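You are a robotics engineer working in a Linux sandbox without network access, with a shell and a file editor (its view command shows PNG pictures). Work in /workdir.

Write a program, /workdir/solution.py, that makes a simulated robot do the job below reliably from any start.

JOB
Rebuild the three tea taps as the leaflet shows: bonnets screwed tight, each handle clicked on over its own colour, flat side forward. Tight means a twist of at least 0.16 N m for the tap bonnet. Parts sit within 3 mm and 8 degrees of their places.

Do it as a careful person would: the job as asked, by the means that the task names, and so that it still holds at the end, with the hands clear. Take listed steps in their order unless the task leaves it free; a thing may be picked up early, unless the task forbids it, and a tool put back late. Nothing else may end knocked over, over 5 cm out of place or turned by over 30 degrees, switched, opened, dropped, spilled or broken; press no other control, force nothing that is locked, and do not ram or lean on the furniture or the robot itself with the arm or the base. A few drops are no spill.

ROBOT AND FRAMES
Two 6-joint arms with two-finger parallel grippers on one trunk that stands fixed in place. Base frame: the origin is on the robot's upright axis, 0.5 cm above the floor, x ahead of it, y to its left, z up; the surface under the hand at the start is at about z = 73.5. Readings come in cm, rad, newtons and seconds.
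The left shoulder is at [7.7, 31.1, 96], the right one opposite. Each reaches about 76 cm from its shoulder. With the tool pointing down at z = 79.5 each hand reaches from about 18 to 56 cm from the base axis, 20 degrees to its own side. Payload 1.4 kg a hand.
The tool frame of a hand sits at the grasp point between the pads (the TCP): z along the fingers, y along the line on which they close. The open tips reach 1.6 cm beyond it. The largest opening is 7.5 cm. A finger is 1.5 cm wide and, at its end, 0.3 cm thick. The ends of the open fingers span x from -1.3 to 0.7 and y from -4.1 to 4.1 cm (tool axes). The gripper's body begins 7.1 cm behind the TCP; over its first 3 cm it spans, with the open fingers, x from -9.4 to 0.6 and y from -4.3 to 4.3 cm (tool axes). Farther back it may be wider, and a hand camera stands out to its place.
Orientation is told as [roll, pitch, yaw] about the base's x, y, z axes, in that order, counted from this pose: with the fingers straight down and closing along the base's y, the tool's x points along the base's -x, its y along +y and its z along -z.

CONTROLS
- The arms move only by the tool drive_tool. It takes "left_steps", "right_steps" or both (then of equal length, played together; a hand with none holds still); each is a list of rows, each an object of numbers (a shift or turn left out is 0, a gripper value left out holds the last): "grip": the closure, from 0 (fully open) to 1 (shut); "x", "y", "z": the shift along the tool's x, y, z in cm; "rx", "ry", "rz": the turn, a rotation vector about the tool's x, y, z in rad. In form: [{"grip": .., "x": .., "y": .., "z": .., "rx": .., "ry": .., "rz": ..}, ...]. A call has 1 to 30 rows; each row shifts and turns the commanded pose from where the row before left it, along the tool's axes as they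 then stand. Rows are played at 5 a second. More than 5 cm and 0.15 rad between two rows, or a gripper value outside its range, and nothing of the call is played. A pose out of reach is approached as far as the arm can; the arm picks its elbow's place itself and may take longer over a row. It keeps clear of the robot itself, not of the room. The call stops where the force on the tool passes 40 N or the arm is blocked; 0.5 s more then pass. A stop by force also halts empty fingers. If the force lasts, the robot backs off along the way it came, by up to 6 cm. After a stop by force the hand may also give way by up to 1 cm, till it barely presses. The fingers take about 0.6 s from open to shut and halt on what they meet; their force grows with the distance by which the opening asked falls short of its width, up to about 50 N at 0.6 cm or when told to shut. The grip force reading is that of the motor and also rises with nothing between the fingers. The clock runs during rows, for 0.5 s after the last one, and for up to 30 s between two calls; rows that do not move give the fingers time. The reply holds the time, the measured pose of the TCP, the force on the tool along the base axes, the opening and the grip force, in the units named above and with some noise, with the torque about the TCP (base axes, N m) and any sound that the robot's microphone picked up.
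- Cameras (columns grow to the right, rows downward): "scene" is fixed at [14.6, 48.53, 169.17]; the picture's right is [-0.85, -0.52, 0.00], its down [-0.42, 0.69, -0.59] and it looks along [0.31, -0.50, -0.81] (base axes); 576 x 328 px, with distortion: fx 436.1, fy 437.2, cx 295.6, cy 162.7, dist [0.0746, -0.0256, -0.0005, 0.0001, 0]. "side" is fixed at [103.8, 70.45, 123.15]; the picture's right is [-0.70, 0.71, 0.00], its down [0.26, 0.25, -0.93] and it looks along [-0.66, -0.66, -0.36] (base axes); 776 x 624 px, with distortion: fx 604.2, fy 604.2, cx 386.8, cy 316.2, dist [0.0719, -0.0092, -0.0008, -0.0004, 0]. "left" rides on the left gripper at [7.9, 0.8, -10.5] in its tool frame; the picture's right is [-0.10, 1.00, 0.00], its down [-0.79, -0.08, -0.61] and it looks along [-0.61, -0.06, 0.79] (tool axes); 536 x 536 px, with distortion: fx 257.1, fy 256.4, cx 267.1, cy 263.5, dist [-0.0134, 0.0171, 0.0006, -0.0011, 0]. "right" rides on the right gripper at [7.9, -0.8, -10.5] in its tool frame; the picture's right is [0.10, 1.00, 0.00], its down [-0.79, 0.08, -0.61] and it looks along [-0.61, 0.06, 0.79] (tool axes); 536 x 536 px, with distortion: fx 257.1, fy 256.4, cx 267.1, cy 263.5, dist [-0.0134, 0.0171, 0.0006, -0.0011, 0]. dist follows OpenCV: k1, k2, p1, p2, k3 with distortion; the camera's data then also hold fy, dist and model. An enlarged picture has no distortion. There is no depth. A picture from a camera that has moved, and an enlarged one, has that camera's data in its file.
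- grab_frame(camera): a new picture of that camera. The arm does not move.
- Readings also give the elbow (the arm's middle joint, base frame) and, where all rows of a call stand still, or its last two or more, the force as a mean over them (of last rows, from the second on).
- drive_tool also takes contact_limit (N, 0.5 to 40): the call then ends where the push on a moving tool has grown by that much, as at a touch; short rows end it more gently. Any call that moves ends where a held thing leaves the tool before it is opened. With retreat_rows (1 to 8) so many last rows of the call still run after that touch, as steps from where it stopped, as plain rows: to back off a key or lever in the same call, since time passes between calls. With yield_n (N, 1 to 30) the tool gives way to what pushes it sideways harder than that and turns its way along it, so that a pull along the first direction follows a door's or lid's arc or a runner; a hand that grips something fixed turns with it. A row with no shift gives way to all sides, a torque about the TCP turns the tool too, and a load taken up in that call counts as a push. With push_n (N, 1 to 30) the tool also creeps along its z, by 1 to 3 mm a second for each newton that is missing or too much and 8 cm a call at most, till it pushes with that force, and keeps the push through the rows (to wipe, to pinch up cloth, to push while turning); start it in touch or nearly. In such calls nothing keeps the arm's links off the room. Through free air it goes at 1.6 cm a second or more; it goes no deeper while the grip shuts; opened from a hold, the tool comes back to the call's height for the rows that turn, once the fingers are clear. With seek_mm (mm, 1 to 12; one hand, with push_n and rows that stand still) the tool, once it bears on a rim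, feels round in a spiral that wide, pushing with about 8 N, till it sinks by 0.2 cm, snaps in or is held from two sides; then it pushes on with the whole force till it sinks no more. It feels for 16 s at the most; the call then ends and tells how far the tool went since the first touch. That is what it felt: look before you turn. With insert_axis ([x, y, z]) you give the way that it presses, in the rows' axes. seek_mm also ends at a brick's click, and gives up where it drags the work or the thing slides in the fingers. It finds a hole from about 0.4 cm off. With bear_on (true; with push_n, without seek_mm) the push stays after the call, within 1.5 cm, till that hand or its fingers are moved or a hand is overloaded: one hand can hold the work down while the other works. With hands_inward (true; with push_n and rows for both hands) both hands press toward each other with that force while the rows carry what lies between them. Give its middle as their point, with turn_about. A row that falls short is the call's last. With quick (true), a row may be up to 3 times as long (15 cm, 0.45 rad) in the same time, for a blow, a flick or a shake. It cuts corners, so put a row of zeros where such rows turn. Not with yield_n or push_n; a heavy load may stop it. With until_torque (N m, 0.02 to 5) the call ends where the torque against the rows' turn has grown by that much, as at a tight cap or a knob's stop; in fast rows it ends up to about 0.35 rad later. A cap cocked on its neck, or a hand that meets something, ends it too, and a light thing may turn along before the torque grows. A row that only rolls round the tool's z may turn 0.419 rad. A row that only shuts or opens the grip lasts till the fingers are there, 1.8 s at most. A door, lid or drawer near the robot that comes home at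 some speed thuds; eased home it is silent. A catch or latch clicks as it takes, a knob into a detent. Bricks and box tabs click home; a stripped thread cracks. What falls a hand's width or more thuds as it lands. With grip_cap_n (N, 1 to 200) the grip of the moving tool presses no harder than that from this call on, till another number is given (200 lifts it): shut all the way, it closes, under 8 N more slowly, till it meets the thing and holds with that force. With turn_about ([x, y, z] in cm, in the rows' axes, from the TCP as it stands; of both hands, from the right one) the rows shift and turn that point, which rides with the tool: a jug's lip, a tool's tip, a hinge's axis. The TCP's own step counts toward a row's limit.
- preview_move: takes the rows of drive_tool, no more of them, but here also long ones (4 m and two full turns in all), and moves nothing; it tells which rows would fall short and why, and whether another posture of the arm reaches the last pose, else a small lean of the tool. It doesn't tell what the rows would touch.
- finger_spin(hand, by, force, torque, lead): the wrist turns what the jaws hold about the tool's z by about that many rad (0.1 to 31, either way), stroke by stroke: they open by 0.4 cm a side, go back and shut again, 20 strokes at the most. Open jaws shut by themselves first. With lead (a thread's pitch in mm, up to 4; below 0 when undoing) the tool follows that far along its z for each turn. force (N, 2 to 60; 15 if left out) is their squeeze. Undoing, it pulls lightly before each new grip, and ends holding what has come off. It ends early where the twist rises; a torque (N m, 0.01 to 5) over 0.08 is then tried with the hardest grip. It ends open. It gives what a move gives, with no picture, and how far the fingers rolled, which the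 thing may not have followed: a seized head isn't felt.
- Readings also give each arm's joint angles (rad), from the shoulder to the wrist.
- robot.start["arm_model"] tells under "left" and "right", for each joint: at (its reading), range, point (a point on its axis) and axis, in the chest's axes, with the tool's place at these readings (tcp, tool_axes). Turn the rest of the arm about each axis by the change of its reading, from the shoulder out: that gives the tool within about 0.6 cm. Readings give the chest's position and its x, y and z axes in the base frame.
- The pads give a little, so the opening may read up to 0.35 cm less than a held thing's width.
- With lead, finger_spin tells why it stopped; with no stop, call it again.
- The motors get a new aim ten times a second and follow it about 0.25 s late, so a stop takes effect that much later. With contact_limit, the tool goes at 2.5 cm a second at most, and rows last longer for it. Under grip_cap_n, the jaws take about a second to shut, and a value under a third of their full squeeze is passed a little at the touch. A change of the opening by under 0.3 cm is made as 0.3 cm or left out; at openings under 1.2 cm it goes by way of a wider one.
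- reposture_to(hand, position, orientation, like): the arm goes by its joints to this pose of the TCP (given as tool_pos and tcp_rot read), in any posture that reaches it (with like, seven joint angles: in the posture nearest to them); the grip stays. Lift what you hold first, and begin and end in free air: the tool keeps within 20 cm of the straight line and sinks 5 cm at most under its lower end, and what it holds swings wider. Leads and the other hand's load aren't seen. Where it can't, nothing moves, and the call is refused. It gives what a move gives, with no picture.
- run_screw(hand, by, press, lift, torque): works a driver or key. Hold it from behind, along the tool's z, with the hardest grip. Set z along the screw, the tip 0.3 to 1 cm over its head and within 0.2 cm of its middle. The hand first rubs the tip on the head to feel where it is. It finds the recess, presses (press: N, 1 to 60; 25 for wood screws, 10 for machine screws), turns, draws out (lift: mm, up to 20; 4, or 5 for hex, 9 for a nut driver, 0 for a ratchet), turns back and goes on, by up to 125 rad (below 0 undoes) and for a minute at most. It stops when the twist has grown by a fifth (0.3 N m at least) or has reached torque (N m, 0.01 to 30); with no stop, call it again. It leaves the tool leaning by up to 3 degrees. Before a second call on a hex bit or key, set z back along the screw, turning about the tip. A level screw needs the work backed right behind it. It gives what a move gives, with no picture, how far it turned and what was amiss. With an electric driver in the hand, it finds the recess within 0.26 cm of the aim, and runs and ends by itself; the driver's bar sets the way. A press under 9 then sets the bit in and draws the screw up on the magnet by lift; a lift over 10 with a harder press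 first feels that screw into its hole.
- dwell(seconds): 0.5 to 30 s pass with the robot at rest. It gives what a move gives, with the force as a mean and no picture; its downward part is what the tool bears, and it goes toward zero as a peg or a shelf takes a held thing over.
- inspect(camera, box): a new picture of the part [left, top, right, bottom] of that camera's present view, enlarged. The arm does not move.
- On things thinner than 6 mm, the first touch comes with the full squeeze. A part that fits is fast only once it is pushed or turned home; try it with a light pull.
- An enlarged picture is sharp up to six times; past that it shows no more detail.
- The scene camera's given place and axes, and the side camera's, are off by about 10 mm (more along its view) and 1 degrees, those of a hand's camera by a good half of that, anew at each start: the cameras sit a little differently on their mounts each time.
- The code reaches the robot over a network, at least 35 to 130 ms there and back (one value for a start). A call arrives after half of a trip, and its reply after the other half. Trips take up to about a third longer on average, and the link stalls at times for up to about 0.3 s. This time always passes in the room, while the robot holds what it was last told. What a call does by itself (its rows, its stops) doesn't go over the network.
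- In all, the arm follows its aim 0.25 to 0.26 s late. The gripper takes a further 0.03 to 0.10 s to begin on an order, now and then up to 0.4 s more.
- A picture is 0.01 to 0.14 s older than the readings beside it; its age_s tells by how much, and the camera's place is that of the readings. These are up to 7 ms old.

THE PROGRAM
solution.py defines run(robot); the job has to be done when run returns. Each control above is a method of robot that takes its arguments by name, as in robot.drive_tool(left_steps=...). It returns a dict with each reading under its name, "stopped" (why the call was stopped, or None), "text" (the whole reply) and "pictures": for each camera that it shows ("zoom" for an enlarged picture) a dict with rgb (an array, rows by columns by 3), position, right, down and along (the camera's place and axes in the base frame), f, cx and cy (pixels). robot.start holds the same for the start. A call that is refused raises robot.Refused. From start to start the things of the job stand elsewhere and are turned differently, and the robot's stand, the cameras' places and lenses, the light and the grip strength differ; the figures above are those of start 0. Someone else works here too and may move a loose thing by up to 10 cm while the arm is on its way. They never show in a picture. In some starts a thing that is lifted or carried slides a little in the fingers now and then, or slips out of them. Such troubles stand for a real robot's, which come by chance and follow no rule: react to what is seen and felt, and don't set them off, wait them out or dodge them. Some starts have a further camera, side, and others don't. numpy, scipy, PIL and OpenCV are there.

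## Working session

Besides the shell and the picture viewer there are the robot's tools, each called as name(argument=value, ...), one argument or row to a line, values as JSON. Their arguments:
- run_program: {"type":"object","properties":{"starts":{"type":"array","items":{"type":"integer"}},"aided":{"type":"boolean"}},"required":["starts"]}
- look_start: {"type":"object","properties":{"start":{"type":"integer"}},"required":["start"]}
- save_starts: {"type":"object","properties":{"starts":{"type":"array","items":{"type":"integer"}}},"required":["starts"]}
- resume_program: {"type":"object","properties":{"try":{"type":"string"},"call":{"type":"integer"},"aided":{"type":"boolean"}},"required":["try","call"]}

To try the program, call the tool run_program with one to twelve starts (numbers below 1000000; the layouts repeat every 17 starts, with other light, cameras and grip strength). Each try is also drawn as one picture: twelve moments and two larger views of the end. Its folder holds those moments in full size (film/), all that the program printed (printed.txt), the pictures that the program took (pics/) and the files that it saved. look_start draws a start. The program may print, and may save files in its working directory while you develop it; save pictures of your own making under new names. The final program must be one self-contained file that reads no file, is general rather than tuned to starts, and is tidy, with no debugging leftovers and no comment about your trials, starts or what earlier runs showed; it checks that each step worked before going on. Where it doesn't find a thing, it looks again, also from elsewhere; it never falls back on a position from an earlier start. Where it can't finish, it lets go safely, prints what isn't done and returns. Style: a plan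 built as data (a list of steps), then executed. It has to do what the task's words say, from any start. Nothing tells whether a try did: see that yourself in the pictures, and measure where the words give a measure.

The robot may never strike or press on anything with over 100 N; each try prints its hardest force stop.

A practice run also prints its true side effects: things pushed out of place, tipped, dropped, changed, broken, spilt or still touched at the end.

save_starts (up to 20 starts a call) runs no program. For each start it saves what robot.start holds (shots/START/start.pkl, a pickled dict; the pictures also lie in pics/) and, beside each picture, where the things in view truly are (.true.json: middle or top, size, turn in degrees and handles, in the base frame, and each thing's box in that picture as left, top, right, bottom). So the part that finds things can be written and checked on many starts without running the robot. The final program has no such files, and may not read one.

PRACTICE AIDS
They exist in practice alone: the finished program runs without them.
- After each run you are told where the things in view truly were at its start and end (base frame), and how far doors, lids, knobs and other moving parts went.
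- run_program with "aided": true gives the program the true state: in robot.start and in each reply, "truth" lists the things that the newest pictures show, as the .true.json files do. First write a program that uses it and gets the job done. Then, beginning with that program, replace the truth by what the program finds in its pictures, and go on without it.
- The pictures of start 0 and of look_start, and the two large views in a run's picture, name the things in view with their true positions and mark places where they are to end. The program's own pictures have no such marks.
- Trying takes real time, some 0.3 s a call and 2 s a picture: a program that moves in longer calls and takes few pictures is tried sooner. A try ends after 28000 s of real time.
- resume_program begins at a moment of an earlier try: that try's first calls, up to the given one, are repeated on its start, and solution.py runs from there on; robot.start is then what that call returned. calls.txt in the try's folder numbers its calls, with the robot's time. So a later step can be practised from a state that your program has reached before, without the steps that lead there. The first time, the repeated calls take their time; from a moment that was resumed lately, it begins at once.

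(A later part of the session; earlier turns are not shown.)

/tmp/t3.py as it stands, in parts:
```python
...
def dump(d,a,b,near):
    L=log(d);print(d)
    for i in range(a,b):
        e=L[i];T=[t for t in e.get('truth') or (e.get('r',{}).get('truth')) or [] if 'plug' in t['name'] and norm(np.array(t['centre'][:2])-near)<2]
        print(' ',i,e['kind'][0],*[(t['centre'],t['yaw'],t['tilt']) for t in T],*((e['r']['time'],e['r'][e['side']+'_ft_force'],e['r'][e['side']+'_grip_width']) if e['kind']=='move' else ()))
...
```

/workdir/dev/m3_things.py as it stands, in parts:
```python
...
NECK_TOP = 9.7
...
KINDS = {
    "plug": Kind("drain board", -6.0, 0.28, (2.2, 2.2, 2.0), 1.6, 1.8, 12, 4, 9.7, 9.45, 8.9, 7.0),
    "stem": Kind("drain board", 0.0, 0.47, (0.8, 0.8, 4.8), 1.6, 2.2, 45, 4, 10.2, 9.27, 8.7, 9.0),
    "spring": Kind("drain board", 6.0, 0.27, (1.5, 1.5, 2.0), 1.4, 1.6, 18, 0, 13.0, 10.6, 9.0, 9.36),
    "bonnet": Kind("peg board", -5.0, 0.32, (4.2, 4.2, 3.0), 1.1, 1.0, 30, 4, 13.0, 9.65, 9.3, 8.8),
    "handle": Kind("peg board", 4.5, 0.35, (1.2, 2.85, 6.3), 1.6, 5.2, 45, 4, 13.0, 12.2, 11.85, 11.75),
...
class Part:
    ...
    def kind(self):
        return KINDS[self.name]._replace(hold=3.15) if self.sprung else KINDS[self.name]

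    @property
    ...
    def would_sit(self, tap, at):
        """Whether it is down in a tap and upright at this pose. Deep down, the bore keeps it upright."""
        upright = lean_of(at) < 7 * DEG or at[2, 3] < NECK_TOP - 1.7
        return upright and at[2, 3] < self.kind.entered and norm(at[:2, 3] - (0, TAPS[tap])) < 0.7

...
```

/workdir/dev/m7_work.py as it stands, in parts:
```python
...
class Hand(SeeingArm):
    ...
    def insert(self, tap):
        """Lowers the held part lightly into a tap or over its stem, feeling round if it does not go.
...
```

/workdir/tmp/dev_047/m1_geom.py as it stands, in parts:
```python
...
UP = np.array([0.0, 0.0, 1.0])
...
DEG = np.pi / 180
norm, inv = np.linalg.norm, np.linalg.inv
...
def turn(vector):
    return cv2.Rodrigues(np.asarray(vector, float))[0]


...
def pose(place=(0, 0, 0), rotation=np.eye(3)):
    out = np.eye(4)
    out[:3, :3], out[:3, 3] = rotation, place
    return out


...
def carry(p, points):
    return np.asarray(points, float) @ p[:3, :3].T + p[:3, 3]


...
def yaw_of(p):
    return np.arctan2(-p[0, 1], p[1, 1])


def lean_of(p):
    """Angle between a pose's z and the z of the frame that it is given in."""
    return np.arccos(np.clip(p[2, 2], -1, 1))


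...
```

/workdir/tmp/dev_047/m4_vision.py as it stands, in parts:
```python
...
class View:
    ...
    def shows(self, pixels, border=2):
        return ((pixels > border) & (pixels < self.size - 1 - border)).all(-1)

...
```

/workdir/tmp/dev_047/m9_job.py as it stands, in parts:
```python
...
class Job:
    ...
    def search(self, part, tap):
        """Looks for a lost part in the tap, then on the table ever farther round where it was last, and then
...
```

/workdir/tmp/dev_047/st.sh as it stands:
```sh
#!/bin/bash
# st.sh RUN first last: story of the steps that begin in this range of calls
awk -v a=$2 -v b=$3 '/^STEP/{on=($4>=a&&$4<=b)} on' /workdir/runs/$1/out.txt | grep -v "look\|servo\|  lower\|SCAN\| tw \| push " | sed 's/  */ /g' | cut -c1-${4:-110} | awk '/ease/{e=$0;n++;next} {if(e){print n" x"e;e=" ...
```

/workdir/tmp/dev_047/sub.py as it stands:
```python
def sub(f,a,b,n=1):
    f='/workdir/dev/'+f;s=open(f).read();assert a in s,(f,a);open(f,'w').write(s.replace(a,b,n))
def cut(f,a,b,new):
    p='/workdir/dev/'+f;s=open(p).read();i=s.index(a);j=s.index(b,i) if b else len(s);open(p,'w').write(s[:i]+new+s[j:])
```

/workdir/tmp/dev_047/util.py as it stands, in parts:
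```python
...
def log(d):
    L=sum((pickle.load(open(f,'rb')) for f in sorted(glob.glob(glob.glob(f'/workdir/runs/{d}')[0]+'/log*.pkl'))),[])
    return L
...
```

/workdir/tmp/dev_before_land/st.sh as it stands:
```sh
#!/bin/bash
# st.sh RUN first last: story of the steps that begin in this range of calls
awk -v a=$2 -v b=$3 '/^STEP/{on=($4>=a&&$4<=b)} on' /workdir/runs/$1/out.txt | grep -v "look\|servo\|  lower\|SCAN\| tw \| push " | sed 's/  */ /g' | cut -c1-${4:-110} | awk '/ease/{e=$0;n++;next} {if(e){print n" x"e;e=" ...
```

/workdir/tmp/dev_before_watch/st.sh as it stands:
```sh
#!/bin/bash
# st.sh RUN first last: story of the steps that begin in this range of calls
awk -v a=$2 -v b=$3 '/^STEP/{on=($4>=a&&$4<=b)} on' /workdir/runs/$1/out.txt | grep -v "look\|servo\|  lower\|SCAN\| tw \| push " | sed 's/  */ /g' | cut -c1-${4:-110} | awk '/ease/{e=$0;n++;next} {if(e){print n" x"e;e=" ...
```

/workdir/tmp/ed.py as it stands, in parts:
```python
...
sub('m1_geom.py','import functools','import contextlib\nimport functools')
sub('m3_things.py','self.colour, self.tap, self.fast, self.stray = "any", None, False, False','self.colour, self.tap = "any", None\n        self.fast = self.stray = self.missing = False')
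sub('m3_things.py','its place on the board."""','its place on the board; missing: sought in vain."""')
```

run_program(
  starts=[222,360,310,206,211,313],
  aided=true,
)

```text
start 222: the program ran to its end; ended at 1009 s after 706 calls; force stops 0; side effects: none; picture: runs/050_start222/film.png
truly, at the start (base frame, cm): rubber seat plug middle [46.1, 24.6, 77.0], turned -95.0 degrees; white stem middle [52.1, 24.1, 77.6], turned -95.0 degrees; steel spring middle [58.0, 23.5, 77.0], turned -95.0 degrees; rubber seat plug middle [45.6, 19.2, 77.0], turned -95.0 degrees; white stem middle [51.5, 18.6, 77.6], turned -95.0 degrees; steel spring middle [57.5, 18.0, 77.0], turned -95.0 degrees; rubber seat plug middle [45.0, 13.7, 77.0], turned -95.0 degrees; white stem middle [51.0, 13.1, 77.6], turned -95.0 degrees; steel spring middle [57.0, 12.6, 77.0], turned -95.0 degrees; tap bonnet middle [39.4, -31.0, 77.1], turned -115.0 degrees; red tap handle middle [45.7, -40.0, 78.8], turned -115.0 degrees; tap bonnet middle [37.1, -36.0, 77.1], turned -115.0 degrees; yellow tap handle middle [43.3, -45.0, 78.8], turned -115.0 degrees; tap bonnet middle [34.7, -41.0, 77.1], turned -115.0 degrees; green tap handle middle [48.0, -35.0, 78.8], turned -115.0 degrees; blue peg board middle [41.6, -38.1, 75.7], turned -115.0 degrees
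truly, at the end (base frame, cm): rubber seat plug middle [50.8, -8.5, 82.8], turned 100.0 degrees; white stem middle [52.1, 24.1, 77.6], turned -95.0 degrees; steel spring middle [58.0, 23.5, 77.0], turned -95.0 degrees; rubber seat plug middle [51.9, 0.9, 84.6], turned -139.0 degrees; white stem middle [51.5, 18.6, 77.6], turned -95.0 degrees; steel spring middle [57.5, 18.0, 77.0], turned -95.0 degrees; rubber seat plug middle [49.6, -18.0, 84.6], turned -142.0 degrees; white stem middle [51.0, 13.1, 77.6], turned -95.0 degrees; steel spring middle [57.0, 12.6, 77.0], turned -95.0 degrees; tap bonnet middle [39.4, -31.0, 77.1], turned -115.0 degrees; red tap handle middle [45.7, -40.0, 78.8], turned -115.0 degrees; tap bonnet middle [37.1, -36.0, 77.1], turned -115.0 degrees; yellow tap handle middle [43.3, -45.0, 78.8], turned -115.0 degrees; tap bonnet middle [34.7, -41.0, 77.1], turned -115.0 degrees; green tap handle middle [48.0, -35.0, 78.8], turned -115.0 degrees; blue peg board middle [41.6, -38.1, 75.7], turned -115.0 degrees
Giving up on a step: the plug slipped out of the fingers
Not done: fit green plug

start 360: the program ran to its end; ended at 812 s after 598 calls; force stops 0; side effects: none; picture: runs/050_start360/film.png
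truly, at the start (base frame, cm): rubber seat plug middle [42.5, 34.6, 75.8], turned -90.0 degrees; white stem middle [48.5, 34.7, 76.4], turned -90.0 degrees; steel spring middle [54.5, 34.7, 75.8], turned -90.0 degrees; rubber seat plug middle [42.5, 29.1, 75.8], turned -90.0 degrees; white stem middle [48.5, 29.2, 76.4], turned -90.0 degrees; steel spring middle [54.5, 29.2, 75.8], turned -90.0 degrees; rubber seat plug middle [42.5, 23.6, 75.8], turned -90.0 degrees; white stem middle [48.5, 23.7, 76.4], turned -90.0 degrees; steel spring middle [54.5, 23.7, 75.8], turned -90.0 degrees; tap bonnet middle [55.1, -22.3, 75.9], turned -52.0 degrees; red tap handle middle [66.0, -20.8, 77.6], turned -52.0 degrees; tap bonnet middle [58.5, -26.7, 75.9], turned -52.0 degrees; yellow tap handle middle [69.3, -25.1, 77.6], turned -52.0 degrees; tap bonnet middle [61.8, -31.0, 75.9], turned -52.0 degrees; green tap handle middle [62.6, -16.5, 77.6], turned -52.0 degrees; blue drain board middle [48.5, 29.2, 74.2], turned -90.0 degrees
truly, at the end (base frame, cm): rubber seat plug middle [51.3, -5.8, 81.6], turned -144.0 degrees; white stem middle [48.5, 34.7, 76.4], turned -90.0 degrees; steel spring middle [54.5, 34.7, 75.8], turned -90.0 degrees; rubber seat plug middle [50.1, 3.7, 83.9], turned -21.0 degrees; white stem middle [48.5, 29.2, 76.4], turned -90.0 degrees; steel spring middle [54.5, 29.2, 75.8], turned -90.0 degrees; rubber seat plug middle [49.0, 13.1, 83.8], turned -113.0 degrees; white stem middle [48.5, 23.7, 76.4], turned -90.0 degrees; steel spring middle [54.5, 23.7, 75.8], turned -90.0 degrees; tap bonnet middle [55.1, -22.3, 75.9], turned -52.0 degrees; red tap handle middle [66.0, -20.8, 77.6], turned -52.0 degrees; tap bonnet middle [58.5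, -26.7, 75.9], turned -52.0 degrees; yellow tap handle middle [69.3, -25.1, 77.6], turned -52.0 degrees; tap bonnet middle [61.8, -31.0, 75.9], turned -52.0 degrees; green tap handle middle [62.6, -16.5, 77.6], turned -52.0 degrees; blue drain board middle [48.5, 29.2, 74.2], turned -90.0 degrees

start 310: the program ran to its end; ended at 815 s after 666 calls; force stops 0; side effects: none; picture: runs/050_start310/film.png
truly, at the start (base frame, cm): rubber seat plug middle [44.4, 37.3, 75.6], turned -79.0 degrees; white stem middle [50.3, 38.4, 76.3], turned -79.0 degrees; steel spring middle [56.2, 39.6, 75.6], turned -79.0 degrees; rubber seat plug middle [45.5, 31.9, 75.6], turned -79.0 degrees; white stem middle [51.3, 33.0, 76.3], turned -79.0 degrees; steel spring middle [57.2, 34.2, 75.6], turned -79.0 degrees; rubber seat plug middle [46.5, 26.5, 75.6], turned -79.0 degrees; white stem middle [52.4, 27.6, 76.3], turned -79.0 degrees; steel spring middle [58.3, 28.8, 75.6], turned -79.0 degrees; tap bonnet middle [43.3, -18.2, 75.7], turned -71.0 degrees; red tap handle middle [54.0, -20.3, 77.4], turned -71.0 degrees; tap bonnet middle [45.1, -23.4, 75.7], turned -71.0 degrees; yellow tap handle middle [55.9, -25.5, 77.4], turned -71.0 degrees; tap bonnet middle [46.9, -28.6, 75.7], turned -71.0 degrees; green tap handle middle [52.2, -15.1, 77.4], turned -71.0 degrees; kitchen roll middle [54.7, 55.2, 84.9], turned -83.0 degrees
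truly, at the end (base frame, cm): rubber seat plug middle [51.0, 4.5, 83.6], turned -102.0 degrees; white stem middle [50.3, 38.4, 76.3], turned -79.0 degrees; steel spring middle [56.2, 39.6, 75.6], turned -79.0 degrees; rubber seat plug middle [49.9, 14.0, 83.6], turned 106.0 degrees; white stem middle [51.3, 33.0, 76.3], turned -79.0 degrees; steel spring middle [57.2, 34.2, 75.6], turned -79.0 degrees; rubber seat plug middle [52.0, -5.0, 83.6], turned -32.0 degrees; white stem middle [52.4, 27.6, 76.3], turned -79.0 degrees; steel spring middle [58.3, 28.8, 75.6], turned -79.0 degrees; tap bonnet middle [43.3, -18.2, 75.7], turned -71.0 degrees; red tap handle middle [54.0, -20.3, 77.4], turned -71.0 degrees; tap bonnet middle [45.1, -23.4, 75.7], turned -71.0 degrees; yellow tap handle middle [55.9, -25.5, 77.4], turned -71.0 degrees; tap bonnet middle [46.9, -28.6, 75.7], turned -71.0 degrees; green tap handle middle [52.2, -15.1, 77.4], turned -71.0 degrees; blue drain board middle [51.3, 33.0, 74.0], turned -79.0 degrees

start 206: the program ran to its end; ended at 658 s after 498 calls; force stops 0; side effects: none; picture: runs/050_start206/film.png
truly, at the start (base frame, cm): rubber seat plug middle [45.9, 28.8, 75.8], turned -92.0 degrees; white stem middle [51.9, 28.6, 76.5], turned -92.0 degrees; steel spring middle [57.9, 28.5, 75.8], turned -92.0 degrees; rubber seat plug middle [45.7, 23.3, 75.8], turned -92.0 degrees; white stem middle [51.7, 23.1, 76.5], turned -92.0 degrees; steel spring middle [57.7, 23.0, 75.8], turned -92.0 degrees; rubber seat plug middle [45.6, 17.8, 75.8], turned -92.0 degrees; white stem middle [51.6, 17.6, 76.5], turned -92.0 degrees; steel spring middle [57.6, 17.5, 75.8], turned -92.0 degrees; tap bonnet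 middle [54.0, -26.3, 75.9], turned -103.0 degrees; red tap handle middle [62.0, -33.8, 77.6], turned -103.0 degrees; tap bonnet middle [52.7, -31.6, 75.9], turned -103.0 degrees; yellow tap handle middle [60.7, -39.1, 77.6], turned -103.0 degrees; tap bonnet middle [51.5, -37.0, 75.9], turned -103.0 degrees; green tap handle middle [63.2, -28.4, 77.6], turned -103.0 degrees; kitchen roll middle [62.8, 43.0, 85.1], turned -93.0 degrees
truly, at the end (base frame, cm): rubber seat plug middle [50.8, -6.5, 83.8], turned 104.0 degrees; white stem middle [51.9, 28.6, 76.5], turned -92.0 degrees; steel spring middle [57.9, 28.5, 75.8], turned -92.0 degrees; rubber seat plug middle [51.3, 2.9, 83.9], turned -151.0 degrees; white stem middle [51.7, 23.1, 76.5], turned -92.0 degrees; steel spring middle [57.7, 23.0, 75.8], turned -92.0 degrees; rubber seat plug middle [50.3, -16.0, 83.7], turned -135.0 degrees; white stem middle [51.6, 17.6, 76.5], turned -92.0 degrees; steel spring middle [57.6, 17.5, 75.8], turned -92.0 degrees; tap bonnet middle [54.0, -26.3, 75.9], turned -103.0 degrees; red tap handle middle [62.0, -33.8, 77.6], turned -103.0 degrees; tap bonnet middle [52.7, -31.6, 75.9], turned -103.0 degrees; yellow tap handle middle [60.7, -39.1, 77.6], turned -103.0 degrees; tap bonnet middle [51.5, -37.0, 75.9], turned -103.0 degrees; green tap handle middle [63.2, -28.4, 77.6], turned -103.0 degrees; blue drain board middle [51.7, 23.1, 74.2], turned -92.0 degrees

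start 211: the program ran to its end; ended at 541 s after 467 calls; force stops 0; side effects: none; picture: runs/050_start211/film.png
truly, at the start (base frame, cm): rubber seat plug middle [34.0, 33.2, 75.2], turned -86.0 degrees; white stem middle [39.9, 33.7, 75.9], turned -86.0 degrees; steel spring middle [45.9, 34.1, 75.2], turned -86.0 degrees; rubber seat plug middle [34.4, 27.7, 75.2], turned -86.0 degrees; white stem middle [40.3, 28.2, 75.9], turned -86.0 degrees; steel spring middle [46.3, 28.6, 75.2], turned -86.0 degrees; rubber seat plug middle [34.8, 22.2, 75.2], turned -86.0 degrees; white stem middle [40.7, 22.7, 75.9], turned -86.0 degrees; steel spring middle [46.7, 23.1, 75.2], turned -86.0 degrees; tap bonnet middle [51.5, -17.7, 75.3], turned -82.0 degrees; red tap handle middle [61.7, -21.8, 77.0], turned -82.0 degrees; tap bonnet middle [52.3, -23.1, 75.3], turned -82.0 degrees; yellow tap handle middle [62.5, -27.2, 77.0], turned -82.0 degrees; tap bonnet middle [53.1, -28.6, 75.3], turned -82.0 degrees; green tap handle middle [60.9, -16.3, 77.0], turned -82.0 degrees; blue drain board middle [40.3, 28.2, 73.6], turned -86.0 degrees
truly, at the end (base frame, cm): rubber seat plug middle [52.6, 1.7, 83.2], turned 148.0 degrees; white stem middle [39.9, 33.7, 75.9], turned -86.0 degrees; steel spring middle [45.9, 34.1, 75.2], turned -86.0 degrees; rubber seat plug middle [51.8, 11.1, 81.0], turned -99.0 degrees; white stem middle [40.3, 28.2, 75.9], turned -86.0 degrees; steel spring middle [46.3, 28.6, 75.2], turned -86.0 degrees; rubber seat plug middle [53.4, -7.9, 83.2], turned -141.0 degrees; white stem middle [40.7, 22.7, 75.9], turned -86.0 degrees; steel spring middle [46.7, 23.1, 75.2], turned -86.0 degrees; tap bonnet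 middle [51.5, -17.7, 75.3], turned -82.0 degrees; red tap handle middle [61.7, -21.8, 77.0], turned -82.0 degrees; tap bonnet middle [52.3, -23.1, 75.3], turned -82.0 degrees; yellow tap handle middle [62.5, -27.2, 77.0], turned -82.0 degrees; tap bonnet middle [53.1, -28.6, 75.3], turned -82.0 degrees; green tap handle middle [60.9, -16.3, 77.0], turned -82.0 degrees; blue drain board middle [40.3, 28.2, 73.6], turned -86.0 degrees

start 313: the program ran to its end; ended at 304 s after 233 calls; force stops 0; side effects: none; picture: runs/050_start313/film.png
truly, at the start (base frame, cm): rubber seat plug middle [34.0, 33.2, 76.9], turned -86.0 degrees; white stem middle [40.0, 33.6, 77.5], turned -86.0 degrees; steel spring middle [45.9, 34.1, 76.9], turned -86.0 degrees; rubber seat plug middle [34.4, 27.7, 76.9], turned -86.0 degrees; white stem middle [40.4, 28.2, 77.5], turned -86.0 degrees; steel spring middle [46.3, 28.6, 76.9], turned -86.0 degrees; rubber seat plug middle [34.8, 22.2, 76.9], turned -86.0 degrees; white stem middle [40.8, 22.7, 77.5], turned -86.0 degrees; steel spring middle [46.7, 23.1, 76.9], turned -86.0 degrees; tap bonnet middle [51.5, -17.7, 77.0], turned -82.0 degrees; red tap handle middle [61.7, -21.8, 78.7], turned -82.0 degrees; tap bonnet middle [52.3, -23.2, 77.0], turned -82.0 degrees; yellow tap handle middle [62.5, -27.3, 78.7], turned -82.0 degrees; tap bonnet middle [53.1, -28.6, 77.0], turned -82.0 degrees; green tap handle middle [60.9, -16.4, 78.7], turned -82.0 degrees; kitchen roll middle [57.8, 52.2, 86.2], turned -85.0 degrees
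truly, at the end (base frame, cm): rubber seat plug middle [52.5, 1.6, 84.9], turned 170.0 degrees; white stem middle [40.0, 33.6, 77.5], turned -86.0 degrees; steel spring middle [45.9, 34.1, 76.9], turned -86.0 degrees; rubber seat plug middle [51.8, 10.9, 84.7], turned -87.0 degrees; white stem middle [40.4, 28.2, 77.5], turned -86.0 degrees; steel spring middle [46.3, 28.6, 76.9], turned -86.0 degrees; rubber seat plug middle [53.4, -7.8, 84.7], turned -125.0 degrees; white stem middle [40.8, 22.7, 77.5], turned -86.0 degrees; steel spring middle [46.7, 23.1, 76.9], turned -86.0 degrees; tap bonnet middle [51.5, -17.7, 77.0], turned -82.0 degrees; red tap handle middle [61.7, -21.8, 78.7], turned -82.0 degrees; tap bonnet middle [52.3, -23.2, 77.0], turned -82.0 degrees; yellow tap handle middle [62.5, -27.3, 78.7], turned -82.0 degrees; tap bonnet middle [53.1, -28.6, 77.0], turned -82.0 degrees; green tap handle middle [60.9, -16.4, 78.7], turned -82.0 degrees; blue drain board middle [40.4, 28.2, 75.3], turned -86.0 degrees
```

```bash
cd /workdir; cat > dev/ck.py <<'E'
import sys,glob,re
for f in sorted(glob.glob('/workdir/runs/'+sys.argv[1]+'/out.txt')):
    print(f.split('/')[-2]);L=open(f).read().split('\n');row=''
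    for i,l in enumerate(L):
        w=l.split()
        if not w: continue
        if w[0]=='STEP' and w[-1]=='0': row+=' ##'
        if w[0]=='NOW' and 'plug' in L[i-1]:
            v=re.findall(r'-?\d+\.?\d*(?:e[-+]?\d+)?',l);print(row);row='  z%.2f lean %s(%s)'%(float(v[2]),v[3],re.search(r'tilt (\S+)',L[i-1]).group(1))
        if w[0]=='EASIEST': row+=' %s%s/%s'%(w[1][0],w[3],w[4])
        if w[0]=='TIPS': row+=' t'+w[1]
        if w[0]=='closed': row+=' c%s@%s'%(w[2],w[1])
        if w[0]=='TROUBLE' and 'askew' not in l: row+=' !'+'_'.join(w[3:6])
        if w[0]=='LAY': row+=' LAY'
        if w[0]=='!!' and 'stopped' in l: row+=' STOP'
    print(row)
E
python3 dev/ck.py '050_*'
```

```text
050_start206
 ## ## r43/60 c2.06@30
  z9.09 lean 5(6) ## l33/0 c2.16@78
  z8.93 lean 10(10) r28/60 t10.09 c2.35@129
  z9.00 lean 12(12) r28/100 t10.17 c2.30@190
  z8.67 lean 14(15) r23/60 t9.70 c2.04@245
  z9.13 lean 0(0) ## l28/-10 c2.06@286
  z9.01 lean 12(13) l28/0 t10.03 c2.11@337
  z9.07 lean 32(33) l58/-20 t9.96 c2.04@393
  z8.92 lean 12(13) r33/60 t9.93 c2.09@453
  z9.25 lean 0(0)
050_start211
 ## ## r38/70 c2.00@36
  z8.94 lean 10(10) r28/40 t9.99 c2.11@83
  z9.01 lean 8(9) r28/40 t10.08 c2.13@134
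  z9.05 lean 8(8) r28/30 t10.13 c2.16@180
  z9.12 lean 0(1) ## l28/60 c2.03@218
  z8.90 lean 12(12) l43/50 t9.99 c2.08@281
  z9.08 lean 11(11) l38/50 t10.20 c2.08@333
  z8.97 lean 9(10) r33/150 t10.00 c2.00@381
  z9.12 lean 0(0) ## l18/-30 c2.08@419
  z7.09 lean 4(0)
050_start222
 ## ## r33/70 c1.98@45
  z8.65 lean 20(21) r13/60 t9.64 c2.03@97 STOP !plug_slipped_out r13/50 t9.87 c2.12@121 STOP !plug_slipped_out r13/50 t9.88 c2.11@144 STOP !plug_slipped_out r13/50 t9.86 c2.15@171 STOP !plug_slipped_out r18/40 t9.84 c2.14@194 STOP !plug_slipped_out r18/40 t9.85 c2.15@217 STOP !plug_slipped_out r18/40 t9.94 c2.14@240 STOP !plug_slipped_out r18/40 t9.88 c2.11@268 STOP !plug_slipped_out ## l38/-10 !plug_is_not l38/-10 c2.14@344
  z8.82 lean 16(17) r23/10 t9.82 c2.15@402 STOP !plug_slipped_out r23/50 t9.60 c2.14@425 !plug_has_moved
  z8.79 lean 15(15) r18/170 t9.84 c1.98@496
  z8.47 lean 10(11) r33/30 t9.64 c2.02@551
  z7.09 lean 5(0) ## l28/-10 c2.10@599
  z8.91 lean 10(10) r33/60 t9.94 c2.06@656
  z8.09 lean 27(28)
050_start310
 ## ## l33/-30 c2.07@34
  z9.00 lean 16(16) r28/10 t9.97 c2.05@83
  z8.64 lean 14(15) r23/10 t9.66 c2.07@131
  z8.96 lean 7(8) r28/10 t10.05 c2.05@189
  z8.91 lean 8(9) r28/10 t9.99 c2.00@235
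  z9.12 lean 0(0) ## l23/0 c2.09@279
  z8.92 lean 23(23) l18/-20 t9.83 c2.00@330 !part_did_not l23/10 c2.07@397
  z8.64 lean 15(16) l18/-20 t9.68 c2.00@447
  z9.15 lean 0(0) ## l-47/-180 c2.09@483
  z8.74 lean 22(22) l13/20 t9.70 c2.12@527
  z8.93 lean 22(22) l13/0 t9.90 c2.00@574
  z8.82 lean 19(19) l8/30 t9.88 c2.16@623
  z9.11 lean 1(2)
050_start313
 ## ## r38/70 c1.99@31
  z9.00 lean 6(7) ## l28/60 c2.02@76
  z9.24 lean 1(2) ## l18/0 c2.16@130
  z8.83 lean 9(13) l28/-60 t10.02 c2.02@188
  z9.02 lean 6(11)
050_start360
 ## ## l33/30 c2.01@33
  z8.96 lean 22(23) r43/90 t10.03 c3.00@97 !fingers_missed_the r43/80 t9.97 c2.11@120
  z6.98 lean 5(0) ## l23/0 c2.15@169
  z9.10 lean 35(35) l23/-90 t9.77 c2.11@233
  z9.08 lean 30(31) l23/-80 t9.87 c2.11@294
  z8.91 lean 13(13) l38/-70 t10.03 c2.08@346
  z9.28 lean 0(0) ## l18/-10 c2.11@390
  z8.34 lean 11(12) l23/-10 t9.61 c2.08@437 STOP !plug_slipped_out l23/0 t9.66 c2.01@462
  z8.81 lean 22(23) l38/-20 t9.94 c2.05@510
  z8.87 lean 10(10) l23/-50 t10.10 c2.11@557
  z9.16 lean 0(0)
```

```bash
cd /workdir; cat dev/mv.py; python3 dev/mv.py 050_start222 94 102;  python3 dev/mv.py 050_start222 119 124; grep '!!' runs/050_start222/out.txt | head -4 | cut -c1-250; tail -8 runs/050_start222/out.txt | cut -c1-220; bash dev/st.sh 050_start310 285 300 200 | grep -v steer
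```

```text
"""mv.py RUN a b: pad in the stand frame, lead, force, opening"""
import sys;sys.path.insert(0,'/workdir/dev')
from v import *
L=log(sys.argv[1]);a,b=map(int,sys.argv[2:4]);P={}
for i,e in enumerate(L[:b+1]):
    if e['kind']=='pic': P[e['side']]=e['places'].get('stand');continue
    if i<a: continue
    t=e['read']@e['skew'];r=e['r'];s=e['side']
    print(i,s[0],carry(inv(P[s])@t,(-.1,0,1.25)).round(2),'lead',(e['aim']-e['read'])[:3,3].round(2),'f',r[s+'_ft_force'],'w',r[s+'_grip_width'],(r['stopped'] or '')[:18],r.get('heard') or '')
95 r [-0.04 -9.91 10.95] lead [-0.05  0.16  0.02] f [0.0, -0.2, -0.5] w 3.89  
96 r [-0.04 -9.91 10.93] lead [-0.05  0.16  0.04] f [0.5, 0.5, -0.2] w 2.03  
97 r [-0.04 -9.91 10.93] lead [-0.05  0.16  0.04] f [0.4, 0.1, -0.3] w 2.03  
98 r [ 0.11 -9.96 14.08] lead [-0.05  0.24  0.7 ] f [1.4, 0.9, 0.5] w 1.04 stopped in row 7 ( 
99 r [ 0.12 -9.96 14.07] lead [-0.02  0.05  0.01] f [-0.1, 1.3, 0.2] w 0.0  
119 r [-0.19 -9.65 10.75] lead [0.1  0.05 0.04] f [-0.1, 0.2, -0.2] w 3.91  
120 r [-0.19 -9.65 10.76] lead [0.09 0.05 0.03] f [-0.7, -0.5, -0.5] w 2.12  
121 r [-0.19 -9.65 10.76] lead [0.09 0.05 0.03] f [-0.3, 0.3, 0.3] w 2.12  
122 r [-0.05 -9.65 13.99] lead [0.06 0.08 0.62] f [-1.0, 0.5, 0.2] w 0.46 stopped in row 7 ( 
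123 r [-0.05 -9.65 13.98] lead [-0.01  0.02 -0.  ] f [-0.2, 0.5, -0.3] w 0.0  
   !! 98 133.10 stopped in row 7 (right hand): the held thing left the tool; the commanded pose is now the measured one None
   !! 122 173.80 stopped in row 7 (right hand): the held thing left the tool; the commanded pose is now the measured one None
   !! 145 213.30 stopped in row 7 (right hand): the held thing left the tool; the commanded pose is now the measured one None
   !! 172 256.70 stopped in row 7 (right hand): the held thing left the tool; the commanded pose is now the measured one None
   examine 681 plug right 0.56 163 moved [-0.01 -0.01  0.01] [-0.18  0.34 -0.02] alt 0 TRUE [52.0, 0.9, 85.0] tilt 0 yaw -107.0 d [ 0.6 -0.4 -0.4]
   COCK 686 322.09 16.11 0.19
   look 686 stand 0.67 478 shift [-0.13  0.14 -0.08] [ 1.05 -0.76 -1.33]
   look 689 stand 0.68 371 shift [-0.17 -0.1   0.2 ] [ 0.09 -0.07  0.07]
   examine 690 plug stand 0.54 134 moved [-0.71  0.01 -1.7 ] [ 14.58 -20.76   6.39] alt 38 TRUE [51.9, 0.9, 84.6] tilt 28 yaw -139.0 d [ 0.1 -0.5 -1.1]
   NOW [-0.15  0.26  8.09] 27 2
   REGAIN 697 [ 0.12 -0.07  0.28 -0.17  0.19 -0.05] 4.76
END calls 706 cpu 295.43Traceback (most recent call last):
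    m, n = a.shape[-2:]
    ^^^^
ValueError: not enough values to unpack (expected 2, got 0)

During handling of the above exception, another exception occurred:

Traceback (most recent call last):
  File "/workdir/dev/mv.py", line 9, in <module>
    print(i,s[0],carry(inv(P[s])@t,(-.1,0,1.25)).round(2),'lead',(e['aim']-e['read'])[:3,3].round(2),'f',r[s+'_ft_force'],'w',r[s+'_grip_width'],(r['stopped'] or '')[:18],r.get('heard') or '')
                       ~~~^^^^^^
numpy.linalg.LinAlgError: 0-dimensional array given. Array must be at least two-dimensional
Traceback (most recent call last):
ValueError: not enough values to unpack (expected 2, got 0)

During handling of the above exception, another exception occurred:

Traceback (most recent call last):
  File "/workdir/dev/mv.py", line 9, in <module>
    print(i,s[0],carry(inv(P[s])@t,(-.1,0,1.25)).round(2),'lead',(e['aim']-e['read'])[:3,3].round(2),'f',r[s+'_ft_force'],'w',r[s+'_grip_width'],(r['stopped'] or '')[:18],r.get('heard') or '')
                       ~~~^^^^^^
numpy.linalg.LinAlgError: 0-dimensional array given. Array must be at least two-dimensional
```

```bash
cd /workdir; python3 - <<'E'
import sys;sys.path.insert(0,'dev')
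from sub import *
sub('m3_things.py','''        """Whether it is down in a tap and upright at this pose. Deep down, the bore keeps it upright."""
        upright = lean_of(at) < 7 * DEG or at[2, 3] < NECK_TOP - 1.7
''','''        """Whether it is down in a tap and upright at this pose. At the bottom its lean hardly shows."""
        upright = lean_of(at) < (7 if at[2, 3] > NECK_TOP - 2.2 else 13) * DEG
''',1)
sub('m3_things.py','''        return KINDS[self.name]._replace(hold=3.15) if self.sprung else KINDS[self.name]
''','''        """A stem is held above the spring on it, and a plug harder to draw it out of a tap."""
        if self.sprung:
            return KINDS[self.name]._replace(hold=3.15)
        return KINDS[self.name]._replace(squeeze=32) if self.name == "plug" and self.tap else KINDS[self.name]
''',1)
E
cat dev/util.py | head -40; cat dev/stands.py | head -30; ls runs/*/log0.pkl | wc -l
cat > dev/falls.py <<'E'
"""where fallen parts came to rest, in the stand frame (from aided logs)"""
import sys,glob,pickle;sys.path.insert(0,'/workdir/dev')
from v import *
R=[]
for d in sorted(glob.glob('/workdir/runs/*/log0.pkl')):
    run=d.split('/')[-2];L=log(run)
    P=[e for e in L if e['kind']=='pic' and e.get('truth') and 'stand' in e['places']]
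    if len(P)<60: continue
    st=P[50]['places']['stand'];yaw=np.median([yaw_of(e['places']['stand']) for e in P])
    pl={}
    for e in P:
        for t in e['truth']:
            c=carry(inv(st),t['centre'])
            if 'plug' in t['name'] and 6.5<c[2]<9.3 and abs(c[0])<2: pl[round(c[1]/9.5)]=t['centre']
    if not pl: continue
    k,c=list(pl.items())[0];st=pose(c,turn(UP*yaw))@pose((0,-9.5*k,-8));seen={}
    for i,e in enumerate(L):
        for t in (e.get('truth') or []) if e['kind']=='pic' else []:
            n=next((n for n in KINDS if n in t['name']),None)
            c=carry(inv(st),t['centre'])
            if n and c[2]<3.2 and -8<c[0]<30 and abs(c[1])<17: seen.setdefault((n,*np.round(t['centre'],0)),[]).append((i,c,t['tilt'],t['yaw'],t))
    for key,v in seen.items():
        if len(v)>3: R.append((run,key[0],v[0][0],v[-1][0],*v[len(v)//2][1:],st));print(run[:3],run[9:],key[0],v[0][0],v[-1][0],R[-1][4].round(1),R[-1][5],flush=True)
pickle.dump(R,open('/workdir/tmp/falls.pkl','wb'));print(R[0][7])
E
OMP_NUM_THREADS=1 python3 dev/falls.py
```

```text
import pickle,numpy as np,cv2,glob,sys,os
sys.path.insert(0,'/workdir')
from PIL import Image
np.set_printoptions(precision=3,suppress=True,linewidth=200)
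def pics(d): return [e for e in pickle.load(open(f'/workdir/runs/{d}/log.pkl','rb')) if e['kind']=='pic']
def show(ims,out='a',cols=3,labels=None,flip=True,h=None):
    L=[]
    for k,i in enumerate(ims):
        i=np.ascontiguousarray(i[::-1,::-1] if flip else i).copy()
        if h: i=cv2.resize(i,(int(i.shape[1]*h/i.shape[0]),h),interpolation=cv2.INTER_AREA if h<i.shape[0] else cv2.INTER_CUBIC)
        if labels is not None:
            cv2.putText(i,str(labels[k]),(4,16),0,.5,(0,0,0),3);cv2.putText(i,str(labels[k]),(4,16),0,.5,(255,255,0),1)
        L.append(i)
    W=max(i.shape[1] for i in L);H=max(i.shape[0] for i in L);cols=min(cols,len(L));M=np.zeros((H*((len(L)+cols-1)//cols),W*cols,3),np.uint8)
    for k,i in enumerate(L): M[k//cols*H:k//cols*H+i.shape[0],k%cols*W:k%cols*W+i.shape[1]]=i
    Image.fromarray(M).save(f'/workdir/tmp/{out}.png')
def overlay(view,shape,at,cam,others=(),col=(0,255,0),k=1,im=None,spacing=4):
    from m4_vision import Trace,Sight
    if im is None: im=cv2.resize(view.rgb,None,fx=k,fy=k,interpolation=cv2.INTER_CUBIC)
    t=Trace(shape,at,Sight(view,cam,others),spacing)
    for p in t.pixels: cv2.circle(im,tuple((((p+.5)*k-.5)*16).astype(int).tolist()),10,col,-1,cv2.LINE_AA,4)
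    return im
def undist(p):
    K=np.array([[p['f'],0,p['cx']-.3],[0,p.get('fy',p['f']),p['cy']-.3],[0,0,1]]);K2=K.copy();K2[1,1]=p['f']
    return {**p,'rgb':cv2.undistort(p['rgb'],K,np.array(p['dist'],float),None,K2)}
def plot(series,out='a',W=1400,H=170):
    ims=[]
    for S in series:
        im=np.full((H,W,3),255,np.uint8);lo=min(np.min(s) for s in S);hi=max(np.max(s) for s in S)+1e-9
        Y=lambda s:H-8-(np.array(s)-lo)/(hi-lo)*(H-16)
        cv2.line(im,(0,int(Y(0))),(W,int(Y(0))),(200,200,200));cv2.line(im,(0,H-1),(W,H-1),(0,0,0))
        for s,c in zip(S,[(0,0,255),(255,0,0),(0,160,0),(0,0,0)]):
            p=np.c_[np.linspace(50,W-5,len(s)),Y(s)].astype(np.int32);cv2.polylines(im,[p],False,c,1,cv2.LINE_AA)
            for q in p: cv2.circle(im,tuple(q.tolist()),2,c,-1)
        cv2.putText(im,'%.3g'%hi,(0,14),0,.4,(0,0,0));cv2.putText(im,'%.3g'%lo,(0,H-6),0,.4,(0,0,0));ims.append(im)
    Image.fromarray(np.vstack(ims)).save(f'/workdir/tmp/{out}.png')
def log(d):
    L=sum((pickle.load(open(f,'rb')) for f in sorted(glob.glob(glob.glob(f'/workdir/runs/{d}')[0]+'/log*.pkl'))),[])
    return L
def rgb(e):
import sys;sys.path.insert(0,'/workdir/dev')
from util import *
import m4_vision as V
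from m4_vision import *
V.say=lambda *a:None
import json
out={}
for s in range(17):
    st=pickle.load(open(f'/workdir/shots/{s}/start.pkl','rb'))
    v=View(undist(st['pictures']['scene']));sg=Sight(v,v.stated,())
    g=match_pattern(sg,stand_pattern(),74,np.arange(-30,31,2)*DEG,1)[0]
    b=match_pattern(sg,board_pattern(),74.5,np.arange(-45,45,5)*DEG,4)
    T={}
    for f in glob.glob(f'/workdir/shots/{s}/pics/*.true.json'):
        for t in json.load(open(f))['things']: T[(t['name'],tuple(t['centre']))]=t
    T=list(T.values())
    def c(n,col,top):
        x=[t for t in T if n in t['name']];m=np.mean([t['centre'] for t in x],0);z=[t for t in T if 'bonnet' in t['name']][0]['foot_top_z'][0]-.8
        return flat_pose(m[0],m[1],z,(x[0]['yaw']+90)*DEG)@pose((-col,0,0))
    D,P=c('stem',0,1.2),c('bonnet',-5,.8)
    off=np.mean([min(((B-k)[:2,3] for k in b),key=norm) for B in(D,P)],0)
    g[:2,3]+=off;g[2,3]=D[2,3]
    out[s]={'stand':g,'drain board':D,'peg board':P}
    print(s,g[:3,3].round(1),round(yaw_of(g)/DEG),off.round(1),'side' in st['pictures'])
pickle.dump(out,open('/workdir/tmp/layouts.pkl','wb'))
print(st['arm_model']['left'])
80
041 350 stem 179 443 [ 7.7 15.4  0.7] 99
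042 363 stem 653 2211 [ 0.5 -4.8  1.3] 98
042 363 spring 653 2211 [ 0.6 -5.   1.3] 91
042 369 stem 463 1794 [ 0.3 -0.3  1.3] 98
042 369 spring 463 1794 [ 0.2 -0.1  1.3] 91
042 370 stem 688 760 [ 3.1 14.6  1. ] 107
042 370 stem 781 859 [ 4.8 14.   1. ] 107
043 360 stem 529 619 [ 3.4 -5.5  1.3] 98
043 360 spring 529 619 [ 3.4 -5.7  1.3] 91
043 363 spring 596 981 [-3.3 -3.7  1.2] 91
043 363 stem 596 981 [-3.1 -3.9  1.2] 98
043 363 stem 754 981 [ 2.3 -5.3  1.2] 97
043 363 spring 754 981 [ 2.3 -5.3  1.2] 90
043 369 stem 486 581 [ 3.7 -8.3  1.2] 99
043 369 spring 486 639 [-0.2  1.   1.2] 90
043 369 stem 588 639 [ 2.4 -5.   1.2] 97
043 369 spring 588 639 [ 2.3 -5.   1.2] 90
043 369 stem 588 639 [  5.6 -10.6   1.2] 99
043 370 spring 580 923 [-0.9 -2.4  1.2] 90
043 370 stem 580 923 [ -4.5 -10.    0.9] 91
043 370 stem 884 923 [-4.  15.1  0.7] 99
044 361 stem 1439 1653 [-7.7  5.8  0.8] 99
044 363 stem 600 970 [-7.5 -9.2  0.7] 99
044 369 stem 506 890 [-6.3 -0.1  0.8] 99
044 369 spring 506 890 [-6.9 -2.1  1. ] 0
044 369 stem 842 890 [ 13.4 -13.1   0.8] 97
044 369 spring 842 890 [ 13.5 -13.1   0.8] 90
045 361 stem 420 1131 [ 1.  11.3  1.2] 99
046 361 stem 838 872 [-7.2 -8.7  0.8] 99
046 363 stem 505 537 [ 3.8 -3.9  1.3] 99
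046 364 stem 1113 1150 [ 6.4 14.1  0.9] 91
046 365 stem 1268 1299 [0.9 9.3 1.3] 99
046 368 stem 1427 1566 [2.1 6.3 1.2] 99
046 368 stem 1573 1607 [1.8 6.  1.2] 99
047 383 stem 692 715 [-6.1 10.9  0.8] 99
047 383 spring 692 1782 [2.  1.9 1.3] 90
{'name': 'white stem', 'centre': [59.3, 11.5, 75.0], 'size': [1.9, 1.9, 4.8], 'yaw': -135.0, 'tilt': 99, 'foot_top_z': [73.6, 76.4]}
```

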